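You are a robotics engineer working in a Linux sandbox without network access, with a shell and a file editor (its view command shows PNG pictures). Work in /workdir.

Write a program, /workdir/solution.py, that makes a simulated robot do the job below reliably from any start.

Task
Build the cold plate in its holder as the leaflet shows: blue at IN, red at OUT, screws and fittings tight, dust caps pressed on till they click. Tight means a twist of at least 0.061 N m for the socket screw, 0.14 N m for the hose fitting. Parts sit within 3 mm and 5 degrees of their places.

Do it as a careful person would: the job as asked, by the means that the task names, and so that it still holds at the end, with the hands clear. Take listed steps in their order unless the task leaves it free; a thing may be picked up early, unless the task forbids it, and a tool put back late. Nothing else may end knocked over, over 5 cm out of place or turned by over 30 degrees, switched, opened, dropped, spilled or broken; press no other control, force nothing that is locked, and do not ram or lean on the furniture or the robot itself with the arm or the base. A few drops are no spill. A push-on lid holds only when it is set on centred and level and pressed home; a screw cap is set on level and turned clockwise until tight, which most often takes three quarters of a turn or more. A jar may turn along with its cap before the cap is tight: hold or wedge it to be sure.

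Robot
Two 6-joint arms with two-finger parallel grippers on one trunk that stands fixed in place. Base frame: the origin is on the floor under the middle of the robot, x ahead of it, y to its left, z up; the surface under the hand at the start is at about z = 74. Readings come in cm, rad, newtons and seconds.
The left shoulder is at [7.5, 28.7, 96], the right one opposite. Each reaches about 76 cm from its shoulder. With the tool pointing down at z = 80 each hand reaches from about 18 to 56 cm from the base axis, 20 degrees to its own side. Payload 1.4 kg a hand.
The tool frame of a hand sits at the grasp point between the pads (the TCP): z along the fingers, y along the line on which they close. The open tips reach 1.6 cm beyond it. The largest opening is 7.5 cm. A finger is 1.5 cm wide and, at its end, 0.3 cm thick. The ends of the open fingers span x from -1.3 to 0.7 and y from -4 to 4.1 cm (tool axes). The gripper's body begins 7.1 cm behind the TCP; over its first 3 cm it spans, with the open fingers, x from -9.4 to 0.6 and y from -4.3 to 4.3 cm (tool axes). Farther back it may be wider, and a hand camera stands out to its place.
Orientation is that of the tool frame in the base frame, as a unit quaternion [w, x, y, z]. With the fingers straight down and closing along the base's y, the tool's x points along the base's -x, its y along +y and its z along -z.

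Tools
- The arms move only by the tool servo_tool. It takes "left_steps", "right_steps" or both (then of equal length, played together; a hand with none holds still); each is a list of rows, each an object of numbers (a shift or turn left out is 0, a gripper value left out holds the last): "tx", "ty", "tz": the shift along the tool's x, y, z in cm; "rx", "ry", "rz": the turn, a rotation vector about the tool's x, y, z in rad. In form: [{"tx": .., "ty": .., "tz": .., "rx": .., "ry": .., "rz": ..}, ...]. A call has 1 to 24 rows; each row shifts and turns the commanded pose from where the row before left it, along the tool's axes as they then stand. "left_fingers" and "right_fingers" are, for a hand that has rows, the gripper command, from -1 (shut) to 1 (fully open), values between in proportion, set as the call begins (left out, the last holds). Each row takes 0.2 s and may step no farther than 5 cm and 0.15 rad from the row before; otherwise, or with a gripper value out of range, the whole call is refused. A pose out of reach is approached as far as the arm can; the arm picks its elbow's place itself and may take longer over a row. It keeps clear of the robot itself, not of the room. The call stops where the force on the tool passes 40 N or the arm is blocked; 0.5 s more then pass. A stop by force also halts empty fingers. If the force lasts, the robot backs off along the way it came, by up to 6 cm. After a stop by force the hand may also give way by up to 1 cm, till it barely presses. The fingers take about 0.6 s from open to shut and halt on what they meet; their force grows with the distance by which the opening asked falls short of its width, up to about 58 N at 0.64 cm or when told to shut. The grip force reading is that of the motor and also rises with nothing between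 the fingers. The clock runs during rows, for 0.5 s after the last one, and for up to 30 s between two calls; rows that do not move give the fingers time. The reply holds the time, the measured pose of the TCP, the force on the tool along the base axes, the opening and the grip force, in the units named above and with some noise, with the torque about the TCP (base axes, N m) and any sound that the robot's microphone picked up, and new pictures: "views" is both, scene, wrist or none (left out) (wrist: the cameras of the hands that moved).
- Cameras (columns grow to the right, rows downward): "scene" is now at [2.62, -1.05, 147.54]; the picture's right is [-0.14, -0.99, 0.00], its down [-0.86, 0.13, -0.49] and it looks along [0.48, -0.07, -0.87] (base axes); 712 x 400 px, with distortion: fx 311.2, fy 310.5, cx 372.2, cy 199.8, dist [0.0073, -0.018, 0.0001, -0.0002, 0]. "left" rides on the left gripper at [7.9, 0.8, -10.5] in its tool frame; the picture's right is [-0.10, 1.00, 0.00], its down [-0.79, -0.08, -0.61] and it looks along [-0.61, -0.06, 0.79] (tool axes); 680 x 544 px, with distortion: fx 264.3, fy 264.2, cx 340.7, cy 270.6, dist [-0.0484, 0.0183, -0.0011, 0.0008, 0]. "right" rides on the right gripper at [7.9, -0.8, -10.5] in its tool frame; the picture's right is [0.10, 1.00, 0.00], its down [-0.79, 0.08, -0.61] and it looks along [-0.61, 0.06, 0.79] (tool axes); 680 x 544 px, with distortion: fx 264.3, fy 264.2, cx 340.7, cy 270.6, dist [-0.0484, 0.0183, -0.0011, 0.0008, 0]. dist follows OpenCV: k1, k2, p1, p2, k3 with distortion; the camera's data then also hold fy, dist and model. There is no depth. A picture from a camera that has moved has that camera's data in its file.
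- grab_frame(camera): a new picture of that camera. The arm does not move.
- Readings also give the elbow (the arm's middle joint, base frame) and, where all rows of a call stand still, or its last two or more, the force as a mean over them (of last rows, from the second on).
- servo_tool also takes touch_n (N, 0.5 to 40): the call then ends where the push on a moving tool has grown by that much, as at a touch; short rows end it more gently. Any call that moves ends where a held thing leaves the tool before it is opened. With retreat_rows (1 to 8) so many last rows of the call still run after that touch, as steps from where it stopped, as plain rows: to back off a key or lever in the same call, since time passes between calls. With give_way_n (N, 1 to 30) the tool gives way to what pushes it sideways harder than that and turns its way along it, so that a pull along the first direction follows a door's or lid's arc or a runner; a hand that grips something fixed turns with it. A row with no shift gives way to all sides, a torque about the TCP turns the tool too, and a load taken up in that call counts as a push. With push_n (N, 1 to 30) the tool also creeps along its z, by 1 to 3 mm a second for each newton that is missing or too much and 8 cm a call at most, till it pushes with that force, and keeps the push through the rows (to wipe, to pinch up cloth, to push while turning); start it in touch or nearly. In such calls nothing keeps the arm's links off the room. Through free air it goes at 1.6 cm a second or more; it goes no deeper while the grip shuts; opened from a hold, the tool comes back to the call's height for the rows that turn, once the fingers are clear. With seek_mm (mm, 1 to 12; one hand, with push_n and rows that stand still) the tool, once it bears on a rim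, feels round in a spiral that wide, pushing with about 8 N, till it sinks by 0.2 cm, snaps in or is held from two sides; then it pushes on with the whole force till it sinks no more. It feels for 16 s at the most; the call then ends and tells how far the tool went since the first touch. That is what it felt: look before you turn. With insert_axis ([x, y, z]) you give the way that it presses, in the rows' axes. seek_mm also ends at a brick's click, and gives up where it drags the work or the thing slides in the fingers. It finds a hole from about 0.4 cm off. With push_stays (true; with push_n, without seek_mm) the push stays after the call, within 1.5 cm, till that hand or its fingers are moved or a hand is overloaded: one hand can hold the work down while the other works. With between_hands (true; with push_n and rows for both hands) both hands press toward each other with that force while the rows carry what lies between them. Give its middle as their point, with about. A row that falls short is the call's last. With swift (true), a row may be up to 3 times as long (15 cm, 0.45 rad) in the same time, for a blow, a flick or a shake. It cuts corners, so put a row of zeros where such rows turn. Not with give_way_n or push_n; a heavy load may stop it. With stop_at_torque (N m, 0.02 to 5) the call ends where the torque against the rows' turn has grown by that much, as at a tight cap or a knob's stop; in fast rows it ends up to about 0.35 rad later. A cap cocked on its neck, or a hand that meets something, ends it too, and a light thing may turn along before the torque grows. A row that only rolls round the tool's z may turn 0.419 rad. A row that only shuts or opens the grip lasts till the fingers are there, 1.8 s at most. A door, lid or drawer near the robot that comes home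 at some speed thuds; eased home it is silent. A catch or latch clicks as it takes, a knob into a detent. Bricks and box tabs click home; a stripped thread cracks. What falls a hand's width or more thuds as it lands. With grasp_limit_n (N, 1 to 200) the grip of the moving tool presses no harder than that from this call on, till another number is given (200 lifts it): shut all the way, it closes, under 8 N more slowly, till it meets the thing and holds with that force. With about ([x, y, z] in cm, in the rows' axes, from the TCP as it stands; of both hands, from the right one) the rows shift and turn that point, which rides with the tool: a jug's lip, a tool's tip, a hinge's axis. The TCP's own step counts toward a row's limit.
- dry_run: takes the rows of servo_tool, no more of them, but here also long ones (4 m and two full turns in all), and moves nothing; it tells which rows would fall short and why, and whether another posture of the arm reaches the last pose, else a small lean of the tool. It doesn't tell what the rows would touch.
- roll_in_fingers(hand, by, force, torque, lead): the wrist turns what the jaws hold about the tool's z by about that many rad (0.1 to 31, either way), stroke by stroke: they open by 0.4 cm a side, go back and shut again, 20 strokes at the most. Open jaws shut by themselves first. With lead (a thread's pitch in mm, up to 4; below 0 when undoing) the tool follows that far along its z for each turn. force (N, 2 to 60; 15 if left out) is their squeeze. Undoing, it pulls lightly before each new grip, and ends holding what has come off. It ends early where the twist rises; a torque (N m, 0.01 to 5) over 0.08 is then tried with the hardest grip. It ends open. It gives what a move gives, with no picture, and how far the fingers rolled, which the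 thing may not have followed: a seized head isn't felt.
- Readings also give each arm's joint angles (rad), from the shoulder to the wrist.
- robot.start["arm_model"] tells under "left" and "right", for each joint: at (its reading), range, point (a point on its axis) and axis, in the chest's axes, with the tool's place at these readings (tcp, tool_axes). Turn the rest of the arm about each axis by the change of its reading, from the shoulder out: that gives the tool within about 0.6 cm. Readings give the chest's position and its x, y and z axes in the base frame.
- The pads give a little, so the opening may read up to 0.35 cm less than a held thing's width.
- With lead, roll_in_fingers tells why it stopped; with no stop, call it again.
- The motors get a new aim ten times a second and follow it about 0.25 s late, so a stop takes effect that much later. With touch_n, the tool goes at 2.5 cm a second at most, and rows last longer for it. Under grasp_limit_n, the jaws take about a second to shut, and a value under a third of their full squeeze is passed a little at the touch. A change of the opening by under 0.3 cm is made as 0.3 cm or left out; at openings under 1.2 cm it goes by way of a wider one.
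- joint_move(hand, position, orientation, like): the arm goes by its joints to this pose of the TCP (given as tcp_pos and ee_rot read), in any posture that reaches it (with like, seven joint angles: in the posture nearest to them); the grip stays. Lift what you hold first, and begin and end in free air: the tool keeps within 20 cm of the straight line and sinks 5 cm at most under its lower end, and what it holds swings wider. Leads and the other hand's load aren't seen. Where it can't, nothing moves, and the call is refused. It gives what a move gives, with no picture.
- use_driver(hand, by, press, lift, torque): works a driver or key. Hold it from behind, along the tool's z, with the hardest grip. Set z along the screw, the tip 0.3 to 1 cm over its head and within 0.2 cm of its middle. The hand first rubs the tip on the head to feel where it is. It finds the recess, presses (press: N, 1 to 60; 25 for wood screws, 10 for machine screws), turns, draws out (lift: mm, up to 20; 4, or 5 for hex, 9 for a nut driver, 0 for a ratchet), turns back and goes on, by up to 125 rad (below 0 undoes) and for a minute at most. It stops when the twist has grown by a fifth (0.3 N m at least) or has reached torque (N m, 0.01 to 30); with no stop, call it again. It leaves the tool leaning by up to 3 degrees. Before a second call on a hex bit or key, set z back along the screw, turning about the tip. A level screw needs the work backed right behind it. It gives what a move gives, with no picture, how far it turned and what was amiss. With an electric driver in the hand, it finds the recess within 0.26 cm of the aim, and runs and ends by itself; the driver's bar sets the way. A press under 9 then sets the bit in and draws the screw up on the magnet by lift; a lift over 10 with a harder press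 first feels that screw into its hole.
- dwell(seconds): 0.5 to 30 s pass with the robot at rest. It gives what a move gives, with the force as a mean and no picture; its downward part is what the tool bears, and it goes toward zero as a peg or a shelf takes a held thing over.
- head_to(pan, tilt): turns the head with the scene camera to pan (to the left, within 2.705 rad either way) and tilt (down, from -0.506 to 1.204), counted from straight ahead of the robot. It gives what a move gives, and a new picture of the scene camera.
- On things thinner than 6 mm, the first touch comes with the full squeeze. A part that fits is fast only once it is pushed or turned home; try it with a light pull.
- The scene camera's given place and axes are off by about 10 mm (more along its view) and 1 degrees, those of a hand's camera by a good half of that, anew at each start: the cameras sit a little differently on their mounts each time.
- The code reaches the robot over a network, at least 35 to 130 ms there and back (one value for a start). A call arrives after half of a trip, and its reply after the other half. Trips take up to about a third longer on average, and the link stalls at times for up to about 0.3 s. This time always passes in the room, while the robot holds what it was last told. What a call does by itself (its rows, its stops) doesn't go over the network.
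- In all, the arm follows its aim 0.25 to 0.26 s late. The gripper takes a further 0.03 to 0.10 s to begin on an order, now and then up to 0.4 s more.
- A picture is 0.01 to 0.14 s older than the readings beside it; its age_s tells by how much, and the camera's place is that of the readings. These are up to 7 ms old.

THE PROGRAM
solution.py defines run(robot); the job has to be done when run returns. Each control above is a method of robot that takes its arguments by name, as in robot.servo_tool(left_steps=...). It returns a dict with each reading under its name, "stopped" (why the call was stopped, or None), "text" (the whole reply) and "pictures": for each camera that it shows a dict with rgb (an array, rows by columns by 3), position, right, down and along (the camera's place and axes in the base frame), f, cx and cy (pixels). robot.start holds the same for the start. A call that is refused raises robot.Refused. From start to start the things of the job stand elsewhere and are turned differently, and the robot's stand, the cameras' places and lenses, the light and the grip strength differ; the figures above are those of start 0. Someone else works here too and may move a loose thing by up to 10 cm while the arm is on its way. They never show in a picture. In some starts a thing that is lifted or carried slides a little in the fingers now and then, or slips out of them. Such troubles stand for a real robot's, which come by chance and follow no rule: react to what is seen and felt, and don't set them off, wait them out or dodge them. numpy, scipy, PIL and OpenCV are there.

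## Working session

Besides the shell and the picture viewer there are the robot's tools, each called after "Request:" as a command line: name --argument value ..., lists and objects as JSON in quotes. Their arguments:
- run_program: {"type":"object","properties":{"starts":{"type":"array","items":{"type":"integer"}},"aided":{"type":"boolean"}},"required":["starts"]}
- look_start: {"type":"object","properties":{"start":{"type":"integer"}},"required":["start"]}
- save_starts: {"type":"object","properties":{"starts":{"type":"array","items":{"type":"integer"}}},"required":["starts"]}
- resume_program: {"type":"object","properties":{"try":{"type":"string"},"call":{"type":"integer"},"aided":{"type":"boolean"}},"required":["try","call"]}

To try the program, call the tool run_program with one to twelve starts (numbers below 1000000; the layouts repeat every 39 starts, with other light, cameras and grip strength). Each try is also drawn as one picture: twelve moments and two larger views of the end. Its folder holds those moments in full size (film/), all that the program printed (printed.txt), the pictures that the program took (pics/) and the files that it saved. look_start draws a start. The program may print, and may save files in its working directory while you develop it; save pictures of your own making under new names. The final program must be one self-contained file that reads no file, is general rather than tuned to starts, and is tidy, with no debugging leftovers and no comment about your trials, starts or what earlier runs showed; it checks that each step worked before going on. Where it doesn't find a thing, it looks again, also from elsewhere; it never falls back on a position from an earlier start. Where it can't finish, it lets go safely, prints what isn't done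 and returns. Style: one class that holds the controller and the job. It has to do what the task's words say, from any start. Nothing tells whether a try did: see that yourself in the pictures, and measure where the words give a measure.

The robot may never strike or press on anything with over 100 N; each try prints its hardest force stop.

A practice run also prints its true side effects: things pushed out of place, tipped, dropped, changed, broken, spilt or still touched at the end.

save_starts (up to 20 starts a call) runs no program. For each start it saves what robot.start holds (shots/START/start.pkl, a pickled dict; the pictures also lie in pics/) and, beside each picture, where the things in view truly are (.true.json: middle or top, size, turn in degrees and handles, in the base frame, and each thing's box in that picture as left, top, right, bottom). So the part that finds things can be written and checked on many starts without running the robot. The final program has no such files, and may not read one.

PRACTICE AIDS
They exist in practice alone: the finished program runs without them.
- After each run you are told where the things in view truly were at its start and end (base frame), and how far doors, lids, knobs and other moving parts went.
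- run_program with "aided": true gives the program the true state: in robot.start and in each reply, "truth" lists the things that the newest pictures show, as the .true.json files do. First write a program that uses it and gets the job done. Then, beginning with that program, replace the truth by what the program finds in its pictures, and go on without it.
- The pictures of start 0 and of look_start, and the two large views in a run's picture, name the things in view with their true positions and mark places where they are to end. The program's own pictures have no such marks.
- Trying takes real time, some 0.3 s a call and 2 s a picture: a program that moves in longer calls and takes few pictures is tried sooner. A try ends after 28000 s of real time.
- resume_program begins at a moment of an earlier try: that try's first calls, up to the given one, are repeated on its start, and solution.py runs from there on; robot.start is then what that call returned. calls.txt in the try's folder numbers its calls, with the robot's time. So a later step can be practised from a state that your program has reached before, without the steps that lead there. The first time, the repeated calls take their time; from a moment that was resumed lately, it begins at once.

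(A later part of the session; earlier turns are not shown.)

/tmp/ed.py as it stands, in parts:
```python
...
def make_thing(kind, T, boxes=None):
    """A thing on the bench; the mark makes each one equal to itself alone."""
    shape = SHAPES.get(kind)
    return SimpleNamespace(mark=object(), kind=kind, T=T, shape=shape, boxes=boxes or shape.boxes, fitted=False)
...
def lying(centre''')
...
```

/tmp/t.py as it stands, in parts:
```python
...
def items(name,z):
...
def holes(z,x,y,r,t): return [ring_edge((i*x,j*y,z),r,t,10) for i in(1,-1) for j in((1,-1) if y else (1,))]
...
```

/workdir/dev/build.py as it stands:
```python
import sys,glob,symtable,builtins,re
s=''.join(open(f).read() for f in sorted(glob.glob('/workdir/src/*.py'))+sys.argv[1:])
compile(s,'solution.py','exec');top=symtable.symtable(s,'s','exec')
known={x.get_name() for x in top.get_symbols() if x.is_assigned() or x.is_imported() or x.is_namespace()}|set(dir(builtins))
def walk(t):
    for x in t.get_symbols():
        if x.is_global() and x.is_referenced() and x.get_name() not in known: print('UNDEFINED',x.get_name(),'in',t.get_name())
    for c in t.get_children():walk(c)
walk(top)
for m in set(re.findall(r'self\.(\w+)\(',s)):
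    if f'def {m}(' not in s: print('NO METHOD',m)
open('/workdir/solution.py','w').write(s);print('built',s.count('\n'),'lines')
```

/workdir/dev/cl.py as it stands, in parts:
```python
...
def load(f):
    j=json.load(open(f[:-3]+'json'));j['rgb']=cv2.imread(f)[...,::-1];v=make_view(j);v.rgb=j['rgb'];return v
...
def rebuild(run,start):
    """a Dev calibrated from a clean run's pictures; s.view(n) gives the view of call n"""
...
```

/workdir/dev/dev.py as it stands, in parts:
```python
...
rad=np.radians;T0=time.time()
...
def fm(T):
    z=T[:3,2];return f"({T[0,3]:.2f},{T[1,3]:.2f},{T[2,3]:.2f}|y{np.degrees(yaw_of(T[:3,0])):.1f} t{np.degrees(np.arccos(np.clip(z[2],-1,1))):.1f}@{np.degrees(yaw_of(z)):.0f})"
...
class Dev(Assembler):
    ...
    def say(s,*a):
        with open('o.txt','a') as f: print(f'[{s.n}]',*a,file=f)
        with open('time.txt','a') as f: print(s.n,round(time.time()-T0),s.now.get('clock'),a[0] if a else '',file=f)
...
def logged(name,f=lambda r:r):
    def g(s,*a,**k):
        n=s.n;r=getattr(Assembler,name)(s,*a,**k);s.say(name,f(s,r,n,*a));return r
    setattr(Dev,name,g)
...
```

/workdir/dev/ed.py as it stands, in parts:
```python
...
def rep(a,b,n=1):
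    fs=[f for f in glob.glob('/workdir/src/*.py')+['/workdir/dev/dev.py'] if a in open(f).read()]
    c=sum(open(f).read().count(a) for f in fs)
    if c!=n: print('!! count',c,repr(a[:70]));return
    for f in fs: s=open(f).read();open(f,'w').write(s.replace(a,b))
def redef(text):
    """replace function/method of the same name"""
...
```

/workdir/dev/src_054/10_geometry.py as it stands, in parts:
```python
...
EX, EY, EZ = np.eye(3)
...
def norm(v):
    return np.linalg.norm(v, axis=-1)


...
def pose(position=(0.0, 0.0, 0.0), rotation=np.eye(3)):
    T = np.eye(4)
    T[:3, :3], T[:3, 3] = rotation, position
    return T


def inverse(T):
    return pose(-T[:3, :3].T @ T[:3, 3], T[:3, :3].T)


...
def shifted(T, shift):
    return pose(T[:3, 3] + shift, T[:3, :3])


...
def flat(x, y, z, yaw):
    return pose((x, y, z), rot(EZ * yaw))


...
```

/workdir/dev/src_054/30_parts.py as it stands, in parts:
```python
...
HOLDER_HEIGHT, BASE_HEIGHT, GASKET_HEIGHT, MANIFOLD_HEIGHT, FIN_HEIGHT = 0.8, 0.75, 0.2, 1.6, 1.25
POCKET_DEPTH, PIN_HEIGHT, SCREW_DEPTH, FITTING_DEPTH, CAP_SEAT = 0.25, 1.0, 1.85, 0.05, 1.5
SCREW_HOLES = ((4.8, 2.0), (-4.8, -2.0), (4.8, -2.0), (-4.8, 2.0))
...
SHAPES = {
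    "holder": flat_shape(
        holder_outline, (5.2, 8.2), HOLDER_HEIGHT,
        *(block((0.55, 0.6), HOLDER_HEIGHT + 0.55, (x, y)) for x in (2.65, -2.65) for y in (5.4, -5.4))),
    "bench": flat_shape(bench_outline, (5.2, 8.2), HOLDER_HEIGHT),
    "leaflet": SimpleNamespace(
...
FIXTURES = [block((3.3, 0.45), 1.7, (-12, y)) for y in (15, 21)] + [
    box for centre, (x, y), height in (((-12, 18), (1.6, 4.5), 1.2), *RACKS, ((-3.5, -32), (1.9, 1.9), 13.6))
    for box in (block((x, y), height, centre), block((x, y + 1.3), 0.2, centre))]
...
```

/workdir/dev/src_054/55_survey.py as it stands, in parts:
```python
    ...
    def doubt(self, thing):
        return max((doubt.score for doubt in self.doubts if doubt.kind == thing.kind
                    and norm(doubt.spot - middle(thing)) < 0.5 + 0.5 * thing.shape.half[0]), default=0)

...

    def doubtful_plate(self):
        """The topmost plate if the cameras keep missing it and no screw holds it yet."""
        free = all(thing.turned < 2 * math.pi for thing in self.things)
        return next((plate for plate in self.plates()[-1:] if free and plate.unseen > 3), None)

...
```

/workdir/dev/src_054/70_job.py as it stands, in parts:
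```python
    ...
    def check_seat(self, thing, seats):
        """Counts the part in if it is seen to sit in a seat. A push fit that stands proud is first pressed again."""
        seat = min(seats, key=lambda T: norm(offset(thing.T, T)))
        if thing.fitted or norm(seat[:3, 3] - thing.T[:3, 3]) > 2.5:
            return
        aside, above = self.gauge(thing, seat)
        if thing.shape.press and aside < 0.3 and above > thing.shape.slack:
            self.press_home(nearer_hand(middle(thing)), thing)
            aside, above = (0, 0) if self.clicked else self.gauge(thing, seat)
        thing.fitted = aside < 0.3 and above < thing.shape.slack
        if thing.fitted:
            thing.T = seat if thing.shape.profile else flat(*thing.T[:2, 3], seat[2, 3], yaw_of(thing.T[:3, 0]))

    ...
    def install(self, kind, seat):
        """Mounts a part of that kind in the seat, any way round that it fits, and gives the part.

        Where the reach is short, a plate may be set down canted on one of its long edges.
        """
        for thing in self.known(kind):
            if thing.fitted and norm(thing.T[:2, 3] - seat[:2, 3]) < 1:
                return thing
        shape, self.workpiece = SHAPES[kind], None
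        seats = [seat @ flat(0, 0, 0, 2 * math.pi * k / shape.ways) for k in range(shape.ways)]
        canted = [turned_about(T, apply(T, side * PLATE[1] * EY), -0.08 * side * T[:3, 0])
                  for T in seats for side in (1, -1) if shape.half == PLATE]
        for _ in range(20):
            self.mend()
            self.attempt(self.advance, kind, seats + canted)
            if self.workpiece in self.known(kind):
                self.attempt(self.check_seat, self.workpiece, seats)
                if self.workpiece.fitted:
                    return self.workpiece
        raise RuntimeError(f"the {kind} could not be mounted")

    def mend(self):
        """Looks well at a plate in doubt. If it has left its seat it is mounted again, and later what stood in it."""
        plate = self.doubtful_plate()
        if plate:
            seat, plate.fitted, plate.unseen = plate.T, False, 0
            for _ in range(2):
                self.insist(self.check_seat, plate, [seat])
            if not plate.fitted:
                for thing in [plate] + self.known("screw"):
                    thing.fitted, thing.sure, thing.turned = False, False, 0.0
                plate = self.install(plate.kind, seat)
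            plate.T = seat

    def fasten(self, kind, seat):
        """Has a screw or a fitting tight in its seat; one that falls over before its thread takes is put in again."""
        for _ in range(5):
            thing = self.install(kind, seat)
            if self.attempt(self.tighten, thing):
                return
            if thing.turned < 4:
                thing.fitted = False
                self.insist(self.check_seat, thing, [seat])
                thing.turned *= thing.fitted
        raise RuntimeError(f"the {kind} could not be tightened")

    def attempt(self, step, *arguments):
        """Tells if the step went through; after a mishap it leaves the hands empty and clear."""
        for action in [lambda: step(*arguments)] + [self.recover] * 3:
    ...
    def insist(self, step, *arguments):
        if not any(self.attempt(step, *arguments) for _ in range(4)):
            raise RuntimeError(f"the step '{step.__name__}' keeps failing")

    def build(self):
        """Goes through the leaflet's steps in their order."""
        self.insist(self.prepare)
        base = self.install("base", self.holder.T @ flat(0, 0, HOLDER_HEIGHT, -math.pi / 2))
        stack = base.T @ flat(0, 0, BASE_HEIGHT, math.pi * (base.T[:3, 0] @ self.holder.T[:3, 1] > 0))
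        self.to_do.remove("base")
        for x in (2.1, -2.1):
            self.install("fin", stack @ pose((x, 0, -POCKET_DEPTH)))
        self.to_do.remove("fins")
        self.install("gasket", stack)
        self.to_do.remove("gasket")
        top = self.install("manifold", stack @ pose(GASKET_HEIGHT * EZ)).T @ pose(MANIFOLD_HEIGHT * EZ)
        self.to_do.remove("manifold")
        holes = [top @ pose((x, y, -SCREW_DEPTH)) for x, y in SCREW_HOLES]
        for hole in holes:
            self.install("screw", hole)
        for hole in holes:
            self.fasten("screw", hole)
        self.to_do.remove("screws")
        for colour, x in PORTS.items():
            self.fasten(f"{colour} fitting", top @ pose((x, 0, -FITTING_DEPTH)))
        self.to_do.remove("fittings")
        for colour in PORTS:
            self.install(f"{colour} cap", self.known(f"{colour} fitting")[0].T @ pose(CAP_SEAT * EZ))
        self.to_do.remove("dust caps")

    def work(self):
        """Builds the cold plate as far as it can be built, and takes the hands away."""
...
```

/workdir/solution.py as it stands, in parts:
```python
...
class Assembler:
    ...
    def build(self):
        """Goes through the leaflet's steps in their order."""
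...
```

```bash
cd /workdir; cat > /tmp/e.py <<'EOF'
exec(open('/workdir/dev/ed.py').read())
rep('''norm(seat[:3, 3] - thing.T[:3, 3]) > 2.5:''','''norm(seat[:2, 3] - thing.T[:2, 3]) > 2.5:''')
rep('''        for thing in self.known(kind):
            if thing.fitted and norm(thing.T[:2, 3] - seat[:2, 3]) < 1:
                return thing
        shape, self.workpiece''','''        shape, self.workpiece''')
rep('''        for _ in range(20):
            self.mend()
            self.attempt(self.advance, kind, seats + canted)
''','''        for attempt in range(20):
            self.mend()
            there = self.occupant(kind, seat)
            if there and there.fitted:
                return there
            smooth = self.attempt(self.advance, kind, seats + canted)
''')
rep('''                    return self.workpiece
        raise''','''                    return self.workpiece
            if kind == "screw" and (not smooth or attempt % 3 == 2):
                self.attempt(self.recount)
        raise''')
redef('''    def mend(self):
        """Looks well at a plate in doubt. If it has left its seat it is mounted again, and its screws are recounted."""
        plate = self.doubtful_plate()
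        if not plate:
            return
        seat, plate.fitted, plate.unseen = plate.T, False, 0
        for _ in range(2):
            self.insist(self.check_seat, plate, [seat])
        if plate.fitted:
            plate.T = seat
            return
        self.things = [thing for thing in self.things if thing.kind != "screw" or not thing.fitted]
        for thing in [plate] + self.known("screw"):
            thing.sure = False
        self.install(plate.kind, seat).T = seat
        if plate.kind == "manifold":
            self.insist(self.recount)

    def recount(self):
        """Looks at the screw holes that count as empty, for a screw may have stayed in one or dropped into it."""
        for hole in self.holes():
            screw = self.occupant("screw", hole) or make_thing("screw", hole)
            screw.sure = False
            self.check_seat(screw, [hole])
            if screw.fitted and screw not in self.things:
                self.things.append(screw)
''')
rep('''    def doubtful_plate(self):''','''    def holes(self):
        """The seats of the screws in the manifold."""
        return [self.known("manifold")[0].T @ pose((x, y, MANIFOLD_HEIGHT - SCREW_DEPTH)) for x, y in SCREW_HOLES]

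    def occupant(self, kind, seat):
        """The known part of that kind that is at a seat, whether it counts as fitted or not."""
        near = [thing for thing in self.known(kind) if norm(thing.T[:2, 3] - seat[:2, 3]) < 1]
        return max(near, key=lambda thing: thing.fitted, default=None)

    def doubtful_plate(self):''')
rep('''        holes = [top @ pose((x, y, -SCREW_DEPTH)) for x, y in SCREW_HOLES]
        for hole in holes:
            self.install("screw", hole)
        for hole in holes:
''','''        for hole in self.holes():
            self.install("screw", hole)
        for hole in self.holes():
''')
EOF
python /tmp/e.py; awk 'length>120{print FILENAME":"FNR":"$0}' src/*.py; grep -n -A48 'def install' src/70_job.py | head -70
cat > /tmp/a.py <<'EOF'
exec(open('/workdir/dev/cl.py').read())
s=rebuild('054_start305',305)
pickle.dump(({h:a.errors for h,a in s.arms.items()},[(t.kind,t.T) for t in s.things]),open('/workdir/dev/r305.pkl','wb'))
EOF
python /tmp/a.py
cat > dev/res.py <<'EOF'

logged('recount',lambda s,r,n:f'{s.n-n} calls {[(t.fitted,fm(t.T)) for t in s.known("screw")]}')
def main(s):
    e,th=pickle.load(open('/workdir/dev/r305.pkl','rb'))
    for h in e: s.arms[h].errors=e[h]
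    s.things=[make_thing(k,T,FIXTURES if k=='fixtures' else None) for k,T in th];s.holder=s.things[0];s.holder.fitted=True;s.prepared=1
    H=s.holder.T;stack=H@flat(0,0,.8+.75,-np.pi/2);s.F=pose((43.5,3,74))@inverse(H)
    def add(k,T):
        t=make_thing(k,T);t.fitted=t.sure=True;s.things.append(t);return t
    add('base',H@flat(0,0,.8,-np.pi/2));add('gasket',stack);add('manifold',stack@pose(.2*EZ))
    for x in (2.1,-2.1): add('fin',stack@pose((x,0,-.25)))
    for h in s.holes()[:2]: add('screw',h)
    G=inverse(s.F)
    for k,c,y in (('blue fitting',(33.9,4.5,75.1),121),('blue cap',(48,-9.5,74.7),170),('red fitting',(47.5,-14.5,75.1),140),('red cap',(48.3,-20.1,74.7),53)):
        t=add(k,G@lying(c,rad(y),np.pi/2,SHAPES[k].height));t.fitted=t.sure=False
    add('screw',shifted(s.holes()[2],3*EZ)).fitted=False;s.things[-1].sure=False
    s.work();s.say('END',s.to_do)
EOF
python dev/build.py dev/dev.py dev/full.py dev/res.py
```

```text
215:    def install(self, kind, seat):
216-        """Mounts a part of that kind in the seat, any way round that it fits, and gives the part.
217-
218-        Where the reach is short, a plate may be set down canted on one of its long edges.
219-        """
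220-        shape, self.workpiece = SHAPES[kind], None
221-        seats = [seat @ flat(0, 0, 0, 2 * math.pi * k / shape.ways) for k in range(shape.ways)]
222-        canted = [turned_about(T, apply(T, side * PLATE[1] * EY), -0.08 * side * T[:3, 0])
223-                  for T in seats for side in (1, -1) if shape.half == PLATE]
224-        for attempt in range(20):
225-            self.mend()
226-            there = self.occupant(kind, seat)
227-            if there and there.fitted:
228-                return there
229-            smooth = self.attempt(self.advance, kind, seats + canted)
230-            if self.workpiece in self.known(kind):
231-                self.attempt(self.check_seat, self.workpiece, seats)
232-                if self.workpiece.fitted:
233-                    return self.workpiece
234-            if kind == "screw" and (not smooth or attempt % 3 == 2):
235-                self.attempt(self.recount)
236-        raise RuntimeError(f"the {kind} could not be mounted")
237-
238-    def mend(self):
239-        """Looks well at a plate in doubt. If it has left its seat it is mounted again, and its screws are recounted."""
240-        plate = self.doubtful_plate()
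241-        if not plate:
242-            return
243-        seat, plate.fitted, plate.unseen = plate.T, False, 0
244-        for _ in range(2):
245-            self.insist(self.check_seat, plate, [seat])
246-        if plate.fitted:
247-            plate.T = seat
248-            return
249-        self.things = [thing for thing in self.things if thing.kind != "screw" or not thing.fitted]
250-        for thing in [plate] + self.known("screw"):
251-            thing.sure = False
252-        self.install(plate.kind, seat).T = seat
253-        if plate.kind == "manifold":
254-            self.insist(self.recount)
255-
256-    def recount(self):
257-        """Looks at the screw holes that count as empty, for a screw may have stayed in one or dropped into it."""
258-        for hole in self.holes():
259-            screw = self.occupant("screw", hole) or make_thing("screw", hole)
260-            screw.sure = False
261-            self.check_seat(screw, [hole])
262-            if screw.fitted and screw not in self.things:
263-                self.things.append(screw)
UNDEFINED CUR in misfit
UNDEFINED CUR in print
built 2378 lines
```

Request:
resume_program --try "054_start305" --call 547 --aided true

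```text
start 305: the program ran to its end; ended at 5878 s after 1930 calls; force stops 0; side effects: cp screw0 is still touched; picture: runs/056_start305/film.png
truly, at the start (base frame, cm): copper base plate middle [44.7, 24.7, 74.9], turned -63.0 degrees; skived fin insert middle [27.8, 1.6, 74.6], turned 136.0 degrees; skived fin insert middle [55.9, 5.8, 74.6], turned 65.0 degrees; fibre gasket middle [31.5, 21.0, 75.8], turned -90.0 degrees; manifold block middle [39.2, 39.4, 74.8], turned -95.0 degrees; socket screw middle [34.0, -2.4, 74.3], turned -100.0 degrees; socket screw middle [34.6, -6.6, 74.3], turned -117.0 degrees; socket screw middle [41.6, -8.2, 74.3], turned 166.0 degrees; socket screw middle [25.7, -18.0, 74.3], turned 140.0 degrees; hose fitting middle [33.9, 4.5, 75.1], turned 121.0 degrees; dust cap middle [48.0, -9.5, 74.7], turned 170.0 degrees; hose fitting middle [47.5, -14.5, 75.1], turned 140.0 degrees; dust cap middle [48.3, -20.1, 74.7], turned 53.0 degrees; hex driver middle [40.1, -29.1, 80.9], turned -90.0 degrees; cold plate leaflet middle [71.3, 24.0, 87.3], turned -89.0 degrees
truly, at the end (base frame, cm): copper base plate middle [43.5, 3.0, 75.7], turned -90.0 degrees; skived fin insert middle [43.5, 0.9, 75.9], turned 89.0 degrees; skived fin insert middle [43.5, 5.1, 75.9], turned -90.0 degrees; fibre gasket middle [43.5, 3.1, 75.7], turned -90.0 degrees; manifold block middle [43.4, 3.1, 76.6], turned -90.0 degrees; socket screw middle [45.5, -1.8, 76.6], turned -79.0 degrees; socket screw middle [45.5, 7.8, 76.9], turned -88.0 degrees; socket screw middle [41.5, 7.8, 76.9], turned 83.0 degrees; socket screw middle [41.5, -1.8, 76.9], turned 108.0 degrees; hose fitting middle [31.1, 4.7, 75.1], turned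 179.0 degrees; dust cap middle [34.1, -0.1, 74.7], turned -90.0 degrees; hose fitting middle [47.5, -14.5, 75.1], turned 140.0 degrees; dust cap middle [48.3, -20.1, 74.7], turned 53.0 degrees; fansink leaflet middle [65.6, -20.0, 87.3], turned 90.0 degrees; hex driver middle [40.1, -29.1, 80.9], turned -90.0 degrees; cold plate leaflet middle [71.3, 24.0, 87.3], turned -89.0 degrees
```

```bash
cd /workdir; R=runs/056_start305; grep -E 'PRINT|SEATED|recount|comb|CHECKPOINT|CRASH|take|nudge|plan|END' $R/o.txt | cut -c1-130 | head -120; awk '$1-p>40||$2-q>150{print; p=$1;q=$2}' $R/time.txt | tr '\n' ';' | cut -c1-1800
```

```text
[45] plan screw (32.71,-6.14,74.06|y-7.6 t85.4@-8) right way0 lean-21 m5.34 f0.0 
[56] take True w0.68
[68] PRINT Mishap: the stack is not as it was left
[82] SEATED screw False [0.17, 0.17, 0.2, 0.44] TRUE d[-15.    3.    8.5] y171.0 t3 z[76.4, 79.1]
[87] SEATED screw False [0.25, 0.17, 0.16, 0.27] TRUE d[-40.   -1.    1.5] y44.0 t3 z[75.6, 78.4]
[87] recount 9 calls [(True, '(44.86,-1.44,75.50|y-89.4 t0.0@0)'), (True, '(40.76,8.11,75.50|y-89.4 t0.0@0)'), (False, '(24.19,0.0
[91] SEATED manifold False [0.52, 0.52, 0.18, 0.91] TRUE d[-0.18  0.36  0.24] y-96.0 t3 z[75.8, 78.0]
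[95] SEATED manifold False [0.53, 0.55, 0.2, 0.9] TRUE d[-0.2   0.39  0.26] y-96.0 t3 z[75.8, 78.0]
[131] comb 
[190] comb 
[205] plan manifold (42.35,2.95,76.08|y-95.5 t2.9@70) left way0 lean7 m7.30 f0.0 VIA (45.81,17.34,74.00|y0.0 t0.0@0)
[215] take True w5.59
[283] comb 
[287] plan screw (40.79,8.02,75.63|y0.0 t0.5@55) NONE
[287] plan screw (43.93,-1.49,75.18|y0.0 t0.2@-35) NONE
[287] plan gasket (42.26,2.93,75.89|y84.6 t2.8@60) right way0 lean22 m6.46 f0.0 
[298] take True w5.59
[395] PRINT Mishap: the gasket has slipped out of the fingers
[402] SEATED gasket False [0.06, 0.08, 0.07, 0.31] TRUE d[53.   5.  -7.5] y-95.0 t15 z[74.0, 75.9]
[427] comb 
[480] comb 
[545] plan gasket (48.12,3.85,74.79|y85.5 t14.2@0) left way6 lean39 m2.34 f0.0 VIA (45.81,27.34,74.00|y150.1 t0.0@0)
[559] take False w2.36
[594] comb 
[660] comb 
[660] plan base (45.26,0.58,73.90|y90.5 t0.3@-20) NONE
[660] plan blue cap (46.48,-8.82,74.73|y-9.1 t89.3@-10) right way0 lean16 m7.21 f0.0 VIA (29.84,0.09,74.70|y-14.7 t90.0@-15)
[672] take True w1.37
[690] plan base (44.69,1.28,74.67|y91.1 t0.2@-167) left way5 lean19 m6.08 f0.0 
[701] PRINT Mishap: the left hand is held off its aim
[717] plan base (45.25,0.72,73.93|y90.5 t0.3@44) NONE
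[717] plan blue fitting (33.96,3.39,75.04|y-59.3 t90.4@121) right way0 lean5 m7.32 f0.0 VIA (30.81,3.24,75.09|y90.1 t90.0@90)
[731] take True w0.87
[747] plan base (45.23,0.77,73.93|y90.8 t0.1@-122) NONE
[747] nudge False base (45.23,0.77,73.93|y90.8 t0.1@-122)
[747] PRINT Mishap: the base is not to be reached
[769] comb 
[877] comb 
[877] plan base (40.46,5.90,74.43|y-89.5 t11.2@178) left way3 lean48 m1.45 f0.0 
[877] nudge False base (40.46,5.90,74.43|y-89.5 t11.2@178)
[893] PRINT Mishap: the fingers do not get round the base
[928] comb 
[1015] comb 
[1015] PRINT Mishap: the base is not to be found
[1097] plan base (40.42,0.73,74.18|y91.2 t3.3@-134) NONE
[1097] plan blue cap (30.05,-0.00,74.84|y167.9 t90.3@-15) left way0 lean5 m7.32 f0.0 VIA (32.34,0.09,74.70|y-14.7 t90.0@-15)
[1107] take True w1.37
[1124] plan base (40.45,0.70,73.98|y91.0 t2.3@-155) NONE
[1124] plan blue cap (32.62,0.25,74.83|y167.8 t90.1@-15) left way0 lean5 m7.32 f0.0 VIA (32.34,0.09,74.70|y-14.7 t90.0@-15)
[1135] take True w1.37
[1151] plan base (40.48,0.68,73.91|y90.9 t2.2@-160) NONE
[1151] plan blue cap (32.36,0.33,74.92|y-11.2 t89.6@-16) right way0 lean5 m7.32 f0.0 VIA (32.34,0.09,74.70|y-14.7 t90.0@-15)
[1161] take True w1.37
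[1179] plan base (40.46,0.72,73.96|y90.9 t2.1@-163) NONE
[1179] nudge False base (40.46,0.72,73.96|y90.9 t2.1@-163)
[1179] plan blue cap (32.16,0.01,74.92|y-14.4 t89.5@-14) right way14 lean7 m6.64 f0.6 VIA (32.31,-0.16,74.70|y0.0 t90.0@0)
[1190] take True w2.01
[1215] comb 
[1291] comb 
[1297] PRINT Mishap: the base is not to be found
[1378] comb 
[1378] plan base (42.32,2.96,75.14|y85.0 t3.1@95) left way5 lean42 m6.09 f0.0 
[1390] take True w5.59
[1413] SEATED base True [0.92, 0.83, 0.49, 0.92] TRUE d[-0.19 -0.11  5.25] y-90.0 t0 z[74.8, 76.5]
[1413] CHECKPOINT base
[1413] plan gasket (43.23,12.61,75.66|y124.8 t0.5@43) left way9 lean19 m4.60 f0.0 
[1424] PRINT Mishap: the gasket has slipped out of the fingers
[1430] plan gasket (43.45,13.39,75.79|y115.4 t0.6@-79) right way4 lean48 m4.22 f0.0 
[1444] PRINT Mishap: the gasket has slipped out of the fingers
[1452] plan gasket (43.47,13.78,76.12|y113.2 t1.3@-91) left way9 lean48 m3.52 f0.0 
[1462] PRINT Mishap: the gasket has slipped out of the fingers
[1468] plan gasket (43.67,13.72,75.85|y111.2 t0.6@-59) right way4 lean45 m2.58 f0.0 
[1475] nudge True gasket (43.71,13.72,75.85|y110.7 t0.2@-63)
[1479] plan gasket (42.50,13.19,75.72|y127.6 t0.5@-61) left way9 lean48 m1.39 f0.0 
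[1486] nudge True gasket (42.65,13.06,75.85|y126.9 t0.3@-69)
[1490] plan gasket (42.00,13.31,75.61|y134.8 t0.3@-172) left way29 lean39 m-0.27 f2.2 VIA (38.31,34.84,74.00|y135.1 t0.0@0)
[1500] PRINT Mishap: the gasket has slipped out of the fingers
[1506] plan gasket (42.81,13.20,75.69|y123.4 t0.2@-111) right way4 lean39 m2.06 f0.0 
[1519] PRINT Mishap: the gasket has slipped out of the fingers
[1527] plan gasket (42.88,13.66,76.11|y119.7 t1.6@-83) left way9 lean-4 m2.02 f0.0 
[1534] nudge True gasket (42.75,13.37,75.97|y120.7 t1.1@-52)
[1538] plan gasket (42.10,12.90,75.88|y133.7 t0.2@-138) left way9 lean-15 m1.52 f0.0 VIA (35.81,44.84,74.00|y150.1 t0.0@0)
[1551] PRINT Mishap: the gasket has slipped out of the fingers
[1557] plan gasket (42.84,13.65,76.01|y120.7 t0.3@-24) left way9 lean-7 m0.81 f0.0 
[1568] PRINT Mishap: the gasket has slipped out of the fingers
[1574] plan gasket (44.43,14.37,76.25|y104.2 t8.0@-38) left way8 lean10 m2.12 f0.0 
[1586] take True w5.55
[1656] PRINT Mishap: the gasket does not go into its seat
[1670] plan gasket (44.48,14.33,76.32|y125.2 t11.0@-21) left way8 lean13 m1.79 f0.0 
[1682] take False w7.49
[1686] plan gasket (43.68,13.23,75.86|y148.3 t3.1@-86) NONE
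[1686] plan manifold (45.75,17.26,74.12|y-0.4 t0.5@74) left way0 lean13 m5.33 f0.0 VIA (43.31,24.84,74.00|y-59.8 t0.0@0)
[1696] PRINT Mishap: the left hand is held off its aim
[1708] plan gasket (44.89,12.06,75.01|y179.9 t15.1@90) NONE
[1708] plan manifold (46.15,17.62,74.15|y0.1 t0.5@118) NONE
[1708] plan screw (50.58,18.15,74.10|y94.8 t22.5@94) NONE
[1720] nudge True gasket (45.19,12.03,74.91|y179.6 t14.4@90)
[1742] plan gasket (38.51,12.28,74.73|y177.5 t10.0@97) left way5 lean39 m4.78 f0.0 
[1754] take True w5.55
[1778] SEATED gasket True [0.83, 0.81, 0.54, 0.83] TRUE d[-0.37 -0.56  0.5 ] y-90.0 t0 z[75.6, 75.8]
[1778] CHECKPOINT gasket
[1778] plan manifold (46.10,17.68,74.23|y-1.6 t0.5@-23) left way0 lean42 m6.16 f0.0 
[1789] take True w5.55
[1836] SEATED manifold True [0.86, 0.86, 0.23, 0.86] TRUE d[0.26 0.68 0.5 ] y-90.0 t0 z[75.8, 77.4]
[1836] CHECKPOINT manifold
[1841] SEATED screw True [0.64, 0.26, 0.23, 0.63] TRUE d[0.  0.  0.5] y29.0 t0 z[75.5, 78.2]
[1846] SEATED screw True [0.77, 0.41, 0.33, 0.77] TRUE d[ 0.  -0.   0.5] y83.0 t0 z[75.5, 78.2]
[1851] SEATED screw True [0.78, 0.37, 0.29, 0.78] TRUE d[0.  0.  0.5] y108.0 t0 z[75.5, 78.2]
[1856] SEATED screw False [0.24, 0.22, 0.17, 0.24] TRUE d[-40.   -0.    0.5] y83.0 t0 z[75.5, 78.2]
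[1856] recount 20 calls [(False, '(23.96,-0.02,74.18|y-12.7 t83.6@-13)'), (False, '(30.50,17.76,74.31|y-143.2 t84.9@-143)'), (Fals
[1856] CHECKPOINT screw
[1856] plan screw (23.96,-0.02,74.18|y-12.7 t83.6@-13) right way0 lean-21 m7.01 f0.0 
[1869] take True w0.68
[1894] SEATED screw True [0.68, 0.27, 0.26, 0.67] TRUE d[ 0.  -0.   0.5] y-88.0 t0 z[75.5, 78.2]
[1894] CHECKPOINT screw
[1930] CRASH 
4 641 1016.0 UNSEEN;43 794 1159.3 UNSEEN;72 949 1220.4 settle;104 1109 1283.7 inspect;114 1289 1347.9 inspect;167 1398 1457.7 survey;199 1570 1553.2 inspect;256 1685 1649.6 survey;287 1836 1726.4 UNSEEN;333 1971 1815.4 settle;378 2065 1872.3 RESET;427 2314 2027.1 inspect;469 2514 2194.9 inspect;516 2676 2374.3 inspect;559 2806 2528.4 take;593 3068 2670.4 inspect;637 3165 2771.8 survey;666 3317 2859.6 settle;708 3407 2950.3 inspect;753 3525 3074.7 inspect;769 3754 3130.4 survey;824 3883 3289.1 inspect;869 4209 3450.4 inspect;913 4333 3563.9 inspect;928 4492 3645.9 inspect;974 4589 3759.3 inspect;1015 4801 3888.4 survey;1065 4911 4032.7 inspect;1107 5005 4142.5 take;1151 5078 4232.9 inspect;1192 5157 4322.7 settle;1215 5318 4414.8 inspect;1259 5410 4515.3 inspect;1291 5572 4599.1 survey;1339 5667 4727.4 inspect;1374 5844 4820.4 inspect;1415 5944 4915.8 find;1456 6014 4989.9 settle;1497 6109 5073.4 lower;1538 6203 5167.2 inspect;1579 6279 5227.6 find;1622 6364 5284.2 grasp;1663 6441 5335.9 lower;1704 6507 5396.2 inspect;1746 6612 5508.4 settle;1789 6688 5580.9 take;1836 6797 5643.1 misfit;1880 6880 5750.8 settle;1915 7074 5829.2 lower;
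```

```bash
cd /workdir; grep -A12 'CRASH' runs/056_start305/o.txt | tail -3 | cut -c1-120; python dev/build.py; cp solution.py dev/clean_057.py; diff dev/clean_054.py solution.py | grep -c '^[<>]'; grep -n -i 'open(\|pickle\|truth\|import os\|start 0\|trial' solution.py
```

```text
  File "solution.py", line 2030, in tighten
    self.set_fingers(hand, opening)
    ~~~~~~~~~~~~~~~~^^^^^^^^^^^^^^^
built 2208 lines
60
```

Request:
run_program --starts '[311,312,313,314,315,316]' --aided false

```text
start 311: the program ran to its end; ended at 2687 s after 1364 calls; force stops 0; side effects: none; picture: runs/057_start311/film.png
truly, at the start (base frame, cm): copper base plate middle [51.9, 24.1, 74.9], turned -109.0 degrees; skived fin insert middle [34.5, 16.1, 74.6], turned 86.0 degrees; skived fin insert middle [61.0, 20.7, 74.6], turned -17.0 degrees; fibre gasket middle [41.5, 21.0, 75.8], turned -90.0 degrees; manifold block middle [56.0, 40.1, 74.8], turned 38.0 degrees; socket screw middle [35.4, -8.9, 74.3], turned 176.0 degrees; socket screw middle [38.1, 2.7, 74.3], turned 139.0 degrees; socket screw middle [54.3, -20.4, 74.3], turned -179.0 degrees; socket screw middle [45.7, -7.0, 74.3], turned 146.0 degrees; hose fitting middle [43.3, -1.9, 75.1], turned 74.0 degrees; dust cap middle [62.8, -5.0, 74.7], turned 128.0 degrees; hose fitting middle [53.9, -12.7, 75.1], turned 41.0 degrees; dust cap middle [61.0, -14.7, 74.7], turned 42.0 degrees; hex driver middle [50.1, -29.1, 80.9], turned -90.0 degrees
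truly, at the end (base frame, cm): copper base plate middle [53.5, 3.0, 75.7], turned 90.0 degrees; fibre gasket middle [53.5, 3.0, 75.7], turned -90.0 degrees; manifold block middle [53.5, 3.0, 76.6], turned -90.0 degrees; socket screw middle [51.5, 7.8, 76.5], turned -166.0 degrees; socket screw middle [55.5, -1.8, 76.5], turned -151.0 degrees; socket screw middle [55.5, 7.8, 76.5], turned 111.0 degrees; hose fitting middle [53.5, 5.4, 78.5], turned -150.0 degrees; dust cap middle [53.5, 5.4, 79.5], turned 87.0 degrees; hose fitting middle [53.5, 0.6, 78.5], turned -75.0 degrees; dust cap middle [53.5, 0.6, 79.5], turned 164.0 degrees; hex driver middle [50.1, -29.1, 80.9], turned -90.0 degrees
Mishap: the screw does not come tight

start 312: the program ran to its end; ended at 2460 s after 1238 calls; force stops 0; side effects: none; picture: runs/057_start312/film.png
truly, at the start (base frame, cm): copper base plate middle [48.0, 16.8, 74.9], turned 105.0 degrees; skived fin insert middle [33.9, 3.3, 74.6], turned -160.0 degrees; skived fin insert middle [57.3, 15.0, 74.6], turned 40.0 degrees; fibre gasket middle [36.5, 16.0, 75.8], turned -90.0 degrees; manifold block middle [50.6, 31.5, 74.8], turned -135.0 degrees; socket screw middle [32.5, -18.7, 74.3], turned 124.0 degrees; socket screw middle [30.7, -13.2, 74.3], turned -146.0 degrees; socket screw middle [31.4, -35.5, 74.3], turned -134.0 degrees; socket screw middle [34.0, -32.0, 74.3], turned -61.0 degrees; hose fitting middle [31.4, -7.5, 75.1], turned -97.0 degrees; dust cap middle [57.3, -12.4, 74.7], turned 34.0 degrees; hose fitting middle [52.5, -28.1, 75.1], turned -105.0 degrees; dust cap middle [48.1, -25.6, 74.7], turned 72.0 degrees; hex driver middle [45.1, -34.1, 80.9], turned -90.0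 degrees; fansink leaflet middle [70.6, -25.0, 87.3], turned 90.0 degrees; cold plate leaflet middle [73.4, 22.7, 87.3], turned -95.0 degrees
truly, at the end (base frame, cm): copper base plate middle [48.5, -2.0, 75.7], turned 90.0 degrees; fibre gasket middle [48.5, -2.0, 75.7], turned -90.0 degrees; manifold block middle [48.5, -2.0, 76.6], turned -90.0 degrees; socket screw middle [46.5, -6.8, 76.5], turned -28.0 degrees; socket screw middle [50.5, 2.8, 76.5], turned -67.0 degrees; socket screw middle [46.5, 2.8, 76.5], turned -153.0 degrees; socket screw middle [50.5, -6.8, 76.5], turned -95.0 degrees; hose fitting middle [48.5, 0.4, 78.5], turned -65.0 degrees; dust cap middle [48.5, 0.4, 79.5], turned 149.0 degrees; hose fitting middle [48.5, -4.4, 78.5], turned -151.0 degrees; dust cap middle [48.5, -4.4, 79.5], turned -149.0 degrees; hex driver middle [45.1, -34.1, 80.9], turned -90.0 degrees

start 313: the program ran to its end; ended at 2396 s after 1217 calls; force stops 0; side effects: none; picture: runs/057_start313/film.png
truly, at the start (base frame, cm): copper base plate middle [51.2, 18.9, 74.9], turned -6.0 degrees; skived fin insert middle [35.7, 31.5, 74.6], turned -1.0 degrees; skived fin insert middle [36.9, 6.9, 74.6], turned 173.0 degrees; fibre gasket middle [36.5, 21.0, 75.8], turned -90.0 degrees; manifold block middle [41.4, 41.9, 74.8], turned -107.0 degrees; socket screw middle [38.4, -14.4, 74.3], turned -101.0 degrees; socket screw middle [35.7, -4.6, 74.3], turned -147.0 degrees; socket screw middle [31.4, -6.7, 74.3], turned -64.0 degrees; socket screw middle [40.9, -33.5, 74.3], turned -141.0 degrees; hose fitting middle [43.5, -12.6, 76.3], turned -90.0 degrees; dust cap middle [58.3, -10.2, 74.7], turned 162.0 degrees; hose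 fitting middle [48.7, -23.8, 75.1], turned 84.0 degrees; dust cap middle [54.6, -10.8, 74.7], turned 86.0 degrees; hex driver middle [45.1, -29.1, 80.9], turned -90.0 degrees; cold plate leaflet middle [72.4, 25.3, 87.3], turned -82.0 degrees; fansink leaflet middle [70.6, -20.0, 87.3], turned 90.0 degrees
truly, at the end (base frame, cm): copper base plate middle [48.5, 3.0, 75.7], turned -90.0 degrees; fibre gasket middle [48.5, 3.0, 75.7], turned -90.0 degrees; manifold block middle [48.5, 3.1, 76.6], turned -90.0 degrees; socket screw middle [46.5, 7.8, 76.5], turned 88.0 degrees; socket screw middle [50.5, 7.8, 76.5], turned 57.0 degrees; socket screw middle [46.5, -1.8, 76.5], turned 34.0 degrees; socket screw middle [50.5, -1.8, 76.5], turned 89.0 degrees; hose fitting middle [48.5, 5.5, 78.5], turned -119.0 degrees; dust cap middle [48.5, 5.5, 79.5], turned -135.0 degrees; hose fitting middle [48.5, 0.7, 78.5], turned -151.0 degrees; dust cap middle [48.5, 0.7, 79.5], turned -55.0 degrees; hex driver middle [45.1, -29.1, 80.9], turned -90.0 degrees
Mishap: the manifold does not line up with its seat
Mishap: the manifold does not line up with its seat

start 314: the program ran to its end; ended at 2471 s after 1174 calls; force stops 0; side effects: none; picture: runs/057_start314/film.png
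truly, at the start (base frame, cm): copper base plate middle [42.0, 26.3, 74.9], turned 132.0 degrees; skived fin insert middle [31.1, 7.6, 74.6], turned 50.0 degrees; skived fin insert middle [45.7, -19.4, 74.6], turned -176.0 degrees; fibre gasket middle [31.5, 26.0, 75.8], turned -90.0 degrees; manifold block middle [31.0, 42.3, 74.8], turned 34.0 degrees; socket screw middle [34.1, 0.0, 74.3], turned 169.0 degrees; socket screw middle [25.6, 9.3, 74.3], turned 48.0 degrees; socket screw middle [27.5, 1.8, 74.3], turned -169.0 degrees; socket screw middle [41.4, -17.5, 74.3], turned -174.0 degrees; hose fitting middle [38.5, -7.6, 76.3], turned -90.0 degrees; dust cap middle [61.4, 10.2, 74.7], turned 97.0 degrees; hose fitting middle [42.3, -9.4, 75.1], turned 132.0 degrees; dust cap middle [50.2, -9.7, 74.7], turned -48.0 degrees; hex driver middle [40.1, -24.1, 80.9], turned -90.0 degrees; cold plate leaflet middle [64.3, 35.9, 87.3], turned -84.0 degrees; fansink leaflet middle [65.6, -15.0, 87.3], turned 90.0 degrees
truly, at the end (base frame, cm): copper base plate middle [43.5, 8.0, 75.7], turned 90.0 degrees; fibre gasket middle [43.5, 8.0, 75.7], turned -90.0 degrees; manifold block middle [43.4, 8.0, 76.6], turned -90.0 degrees; socket screw middle [45.5, 3.2, 76.5], turned -105.0 degrees; socket screw middle [45.5, 12.8, 76.5], turned 73.0 degrees; socket screw middle [41.5, 3.2, 76.5], turned 16.0 degrees; socket screw middle [41.5, 12.8, 76.5], turned 89.0 degrees; hose fitting middle [43.4, 10.4, 78.5], turned -20.0 degrees; dust cap middle [43.4, 10.4, 79.5], turned 46.0 degrees; hose fitting middle [43.4, 5.6, 78.5], turned 152.0 degrees; dust cap middle [43.4, 5.6, 79.5], turned -87.0 degrees; hex driver middle [40.1, -24.1, 80.9], turned -90.0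 degrees; cold plate leaflet middle [64.3, 35.9, 87.3], turned -84.0 degrees
Mishap: the fin has slipped out of the fingers
Mishap: the right arm has no free way to [50.4 -5.1 79.1]
Mishap: the right arm has no free way to [50.4 -5.1 79.1]
Mishap: the right arm has no free way to [50.3 -5.2 79.3]

start 315: the program ran to its end; ended at 2852 s after 1366 calls; force stops 0; side effects: none; picture: runs/057_start315/film.png
truly, at the start (base frame, cm): copper base plate middle [38.7, 14.1, 74.9], turned -55.0 degrees; skived fin insert middle [28.0, 6.3, 74.6], turned 164.0 degrees; skived fin insert middle [42.4, -15.9, 74.6], turned 111.0 degrees; fibre gasket middle [26.5, 16.0, 75.8], turned -90.0 degrees; manifold block middle [29.0, 31.5, 74.8], turned 53.0 degrees; socket screw middle [21.3, -4.8, 74.3], turned -173.0 degrees; socket screw middle [29.7, -28.6, 74.3], turned 148.0 degrees; socket screw middle [28.3, -21.7, 74.3], turned -95.0 degrees; socket screw middle [26.1, -27.1, 74.6], turned -75.0 degrees; hose fitting middle [26.5, -2.7, 75.1], turned 154.0 degrees; dust cap middle [49.5, 3.8, 74.7], turned 71.0 degrees; hose fitting middle [45.7, -23.9, 75.1], turned -72.0 degrees; dust cap middle [38.3, -25.7, 75.0], turned -106.0 degrees; hex driver middle [35.1, -34.1, 80.9], turned -90.0 degrees; fansink leaflet middle [60.6, -25.0, 87.3], turned 90.0 degrees; cold plate leaflet middle [58.6, 28.9, 87.3], turned -98.0 degrees
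truly, at the end (base frame, cm): copper base plate middle [38.5, -2.0, 75.7], turned -90.0 degrees; fibre gasket middle [38.5, -2.0, 75.7], turned -90.0 degrees; manifold block middle [38.5, -2.0, 76.6], turned -90.0 degrees; socket screw middle [36.5, -6.8, 76.5], turned -99.0 degrees; socket screw middle [36.5, 2.8, 76.5], turned -133.0 degrees; socket screw middle [40.5, 2.8, 76.5], turned -161.0 degrees; hose fitting middle [38.5, 0.4, 78.5], turned 103.0 degrees; dust cap middle [38.5, 0.4, 79.5], turned -75.0 degrees; hose fitting middle [38.5, -4.4, 78.5], turned 15.0 degrees; dust cap middle [38.5, -4.4, 79.5], turned -1.0 degrees; hex driver middle [35.1, -34.1, 80.9], turned -90.0 degrees; cold plate leaflet middle [58.6, 28.9, 87.3], turned -98.0 degrees
Mishap: the right arm has no free way to [48.6  3.8 79.3]
Mishap: the right arm has no free way to [40.   2.7 83.7]
Mishap: the right arm has no free way to [ 44.6 -22.5  79.8]
Mishap: the red fitting has slipped out of the fingers

start 316: the program ran to its end; ended at 6350 s after 2603 calls; force stops 0; side effects: none; picture: runs/057_start316/film.png
truly, at the start (base frame, cm): copper base plate middle [53.4, 28.4, 74.9], turned -98.0 degrees; skived fin insert middle [38.4, 38.2, 74.6], turned 53.0 degrees; skived fin insert middle [38.5, -23.2, 74.6], turned -77.0 degrees; fibre gasket middle [41.5, 26.0, 75.8], turned -90.0 degrees; manifold block middle [53.7, 47.7, 74.8], turned 173.0 degrees; socket screw middle [42.3, 2.4, 74.3], turned 156.0 degrees; socket screw middle [37.8, -9.1, 74.3], turned 79.0 degrees; socket screw middle [43.5, -9.6, 74.3], turned -120.0 degrees; socket screw middle [34.3, -15.6, 74.3], turned -62.0 degrees; hose fitting middle [57.1, -9.4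, 75.1], turned 96.0 degrees; dust cap middle [54.7, -3.1, 74.7], turned -114.0 degrees; hose fitting middle [53.3, -17.9, 75.1], turned -134.0 degrees; dust cap middle [61.4, -12.5, 74.7], turned 92.0 degrees; hex driver middle [50.1, -24.1, 80.9], turned -90.0 degrees; cold plate leaflet middle [76.2, 31.4, 87.3], turned -99.0 degrees
truly, at the end (base frame, cm): copper base plate middle [41.5, 7.4, 74.9], turned 60.0 degrees; fibre gasket middle [41.4, 7.4, 74.9], turned -121.0 degrees; manifold block middle [41.4, 7.4, 76.1], turned -120.0 degrees; socket screw middle [45.0, 11.2, 76.3], turned -30.0 degrees; hose fitting middle [57.1, -9.4, 75.1], turned 96.0 degrees; dust cap middle [54.7, -3.1, 74.7], turned -114.0 degrees; hose fitting middle [53.3, -17.9, 75.1], turned -134.0 degrees; dust cap middle [61.4, -12.5, 74.7], turned 92.0 degrees; hex driver middle [50.1, -24.1, 80.9], turned -90.0 degrees
Mishap: the screw has slipped out of the fingers
Mishap: the screw has slipped out of the fingers
Mishap: the left hand is held off its aim
Mishap: the gasket is not to be found
Mishap: the base is not to be found
Mishap: the base is not to be reached
Mishap: the base is not to be found
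Mishap: the base is not to be found
Mishap: the base is not to be found
Mishap: the base is not to be found
Mishap: the base is not to be found
Mishap: the base is not to be found
Mishap: the base is not to be found
Mishap: the base is not to be found
Mishap: the base is not to be found
Mishap: the base is not to be found
Mishap: the base is not to be found
Mishap: the base is not to be found
Mishap: the base is not to be found
Mishap: the base is not to be reached
Mishap: the base is not to be found
Mishap: the base is not to be found
Mishap: the base is not to be found
Mishap: the base is not to be found
Stopped because the base could not be mounted. Not done: screws, fittings, dust caps.
```

```bash
cd /workdir; cmp solution.py dev/clean_057.py && echo same; ls -l --time-style=full-iso runs/057_start31*/film.png | awk '{print $7,$9}'
```

```text
same
00:00:00.000000000 runs/057_start311/film.png
00:00:00.000000000 runs/057_start312/film.png
00:00:00.000000000 runs/057_start313/film.png
00:00:00.000000000 runs/057_start314/film.png
00:00:00.000000000 runs/057_start315/film.png
00:00:00.000000000 runs/057_start316/film.png
```

View /workdir/runs/057_start316/film.png

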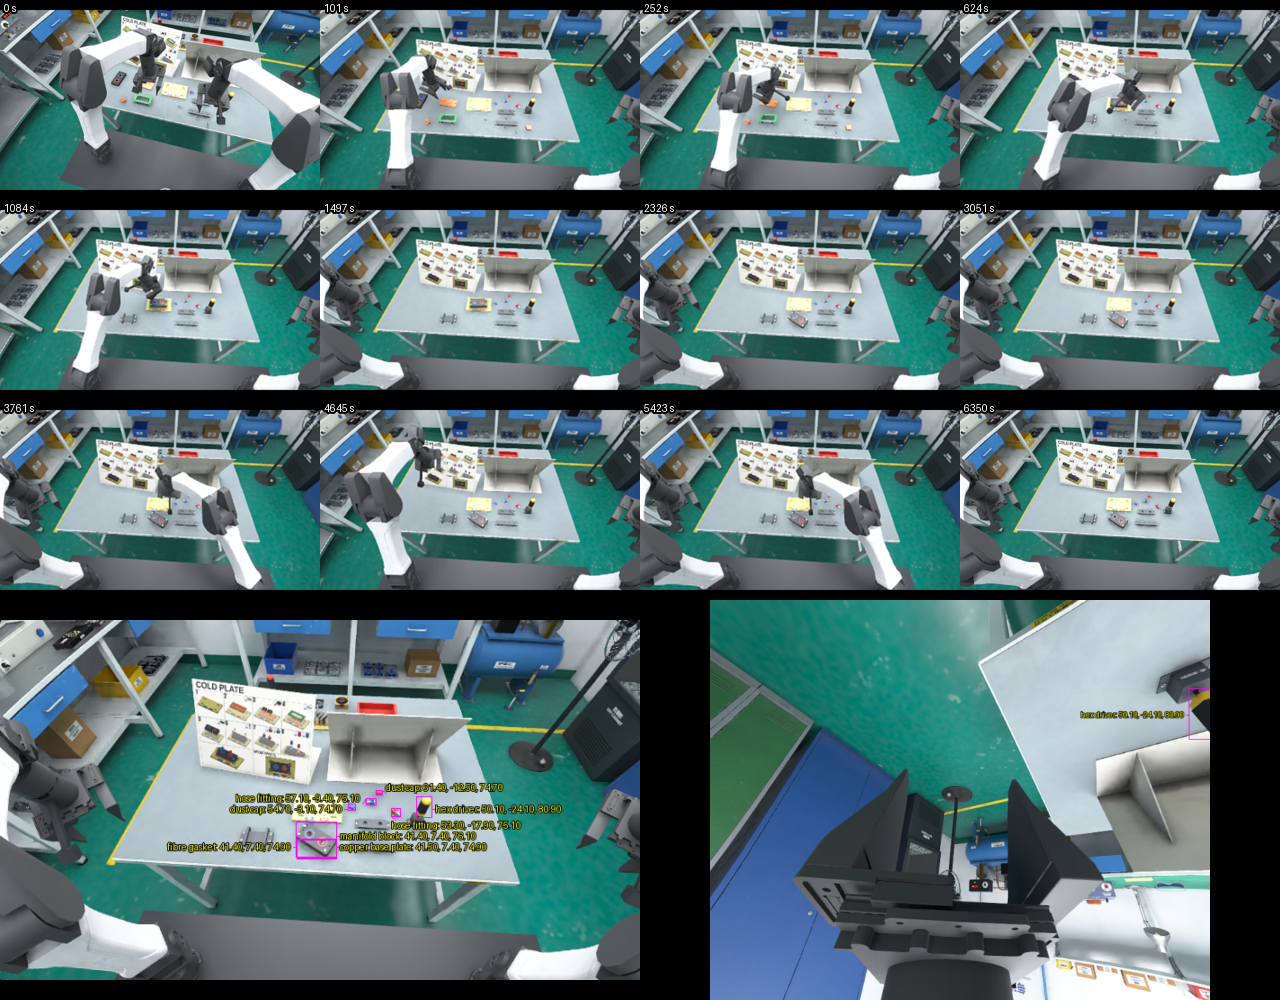

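Request:
save_starts --starts '[316]'

```text
shots/316: start.pkl, pics/000_scene.true.json, pics/000_right.true.json, pics/000_left.true.json
```

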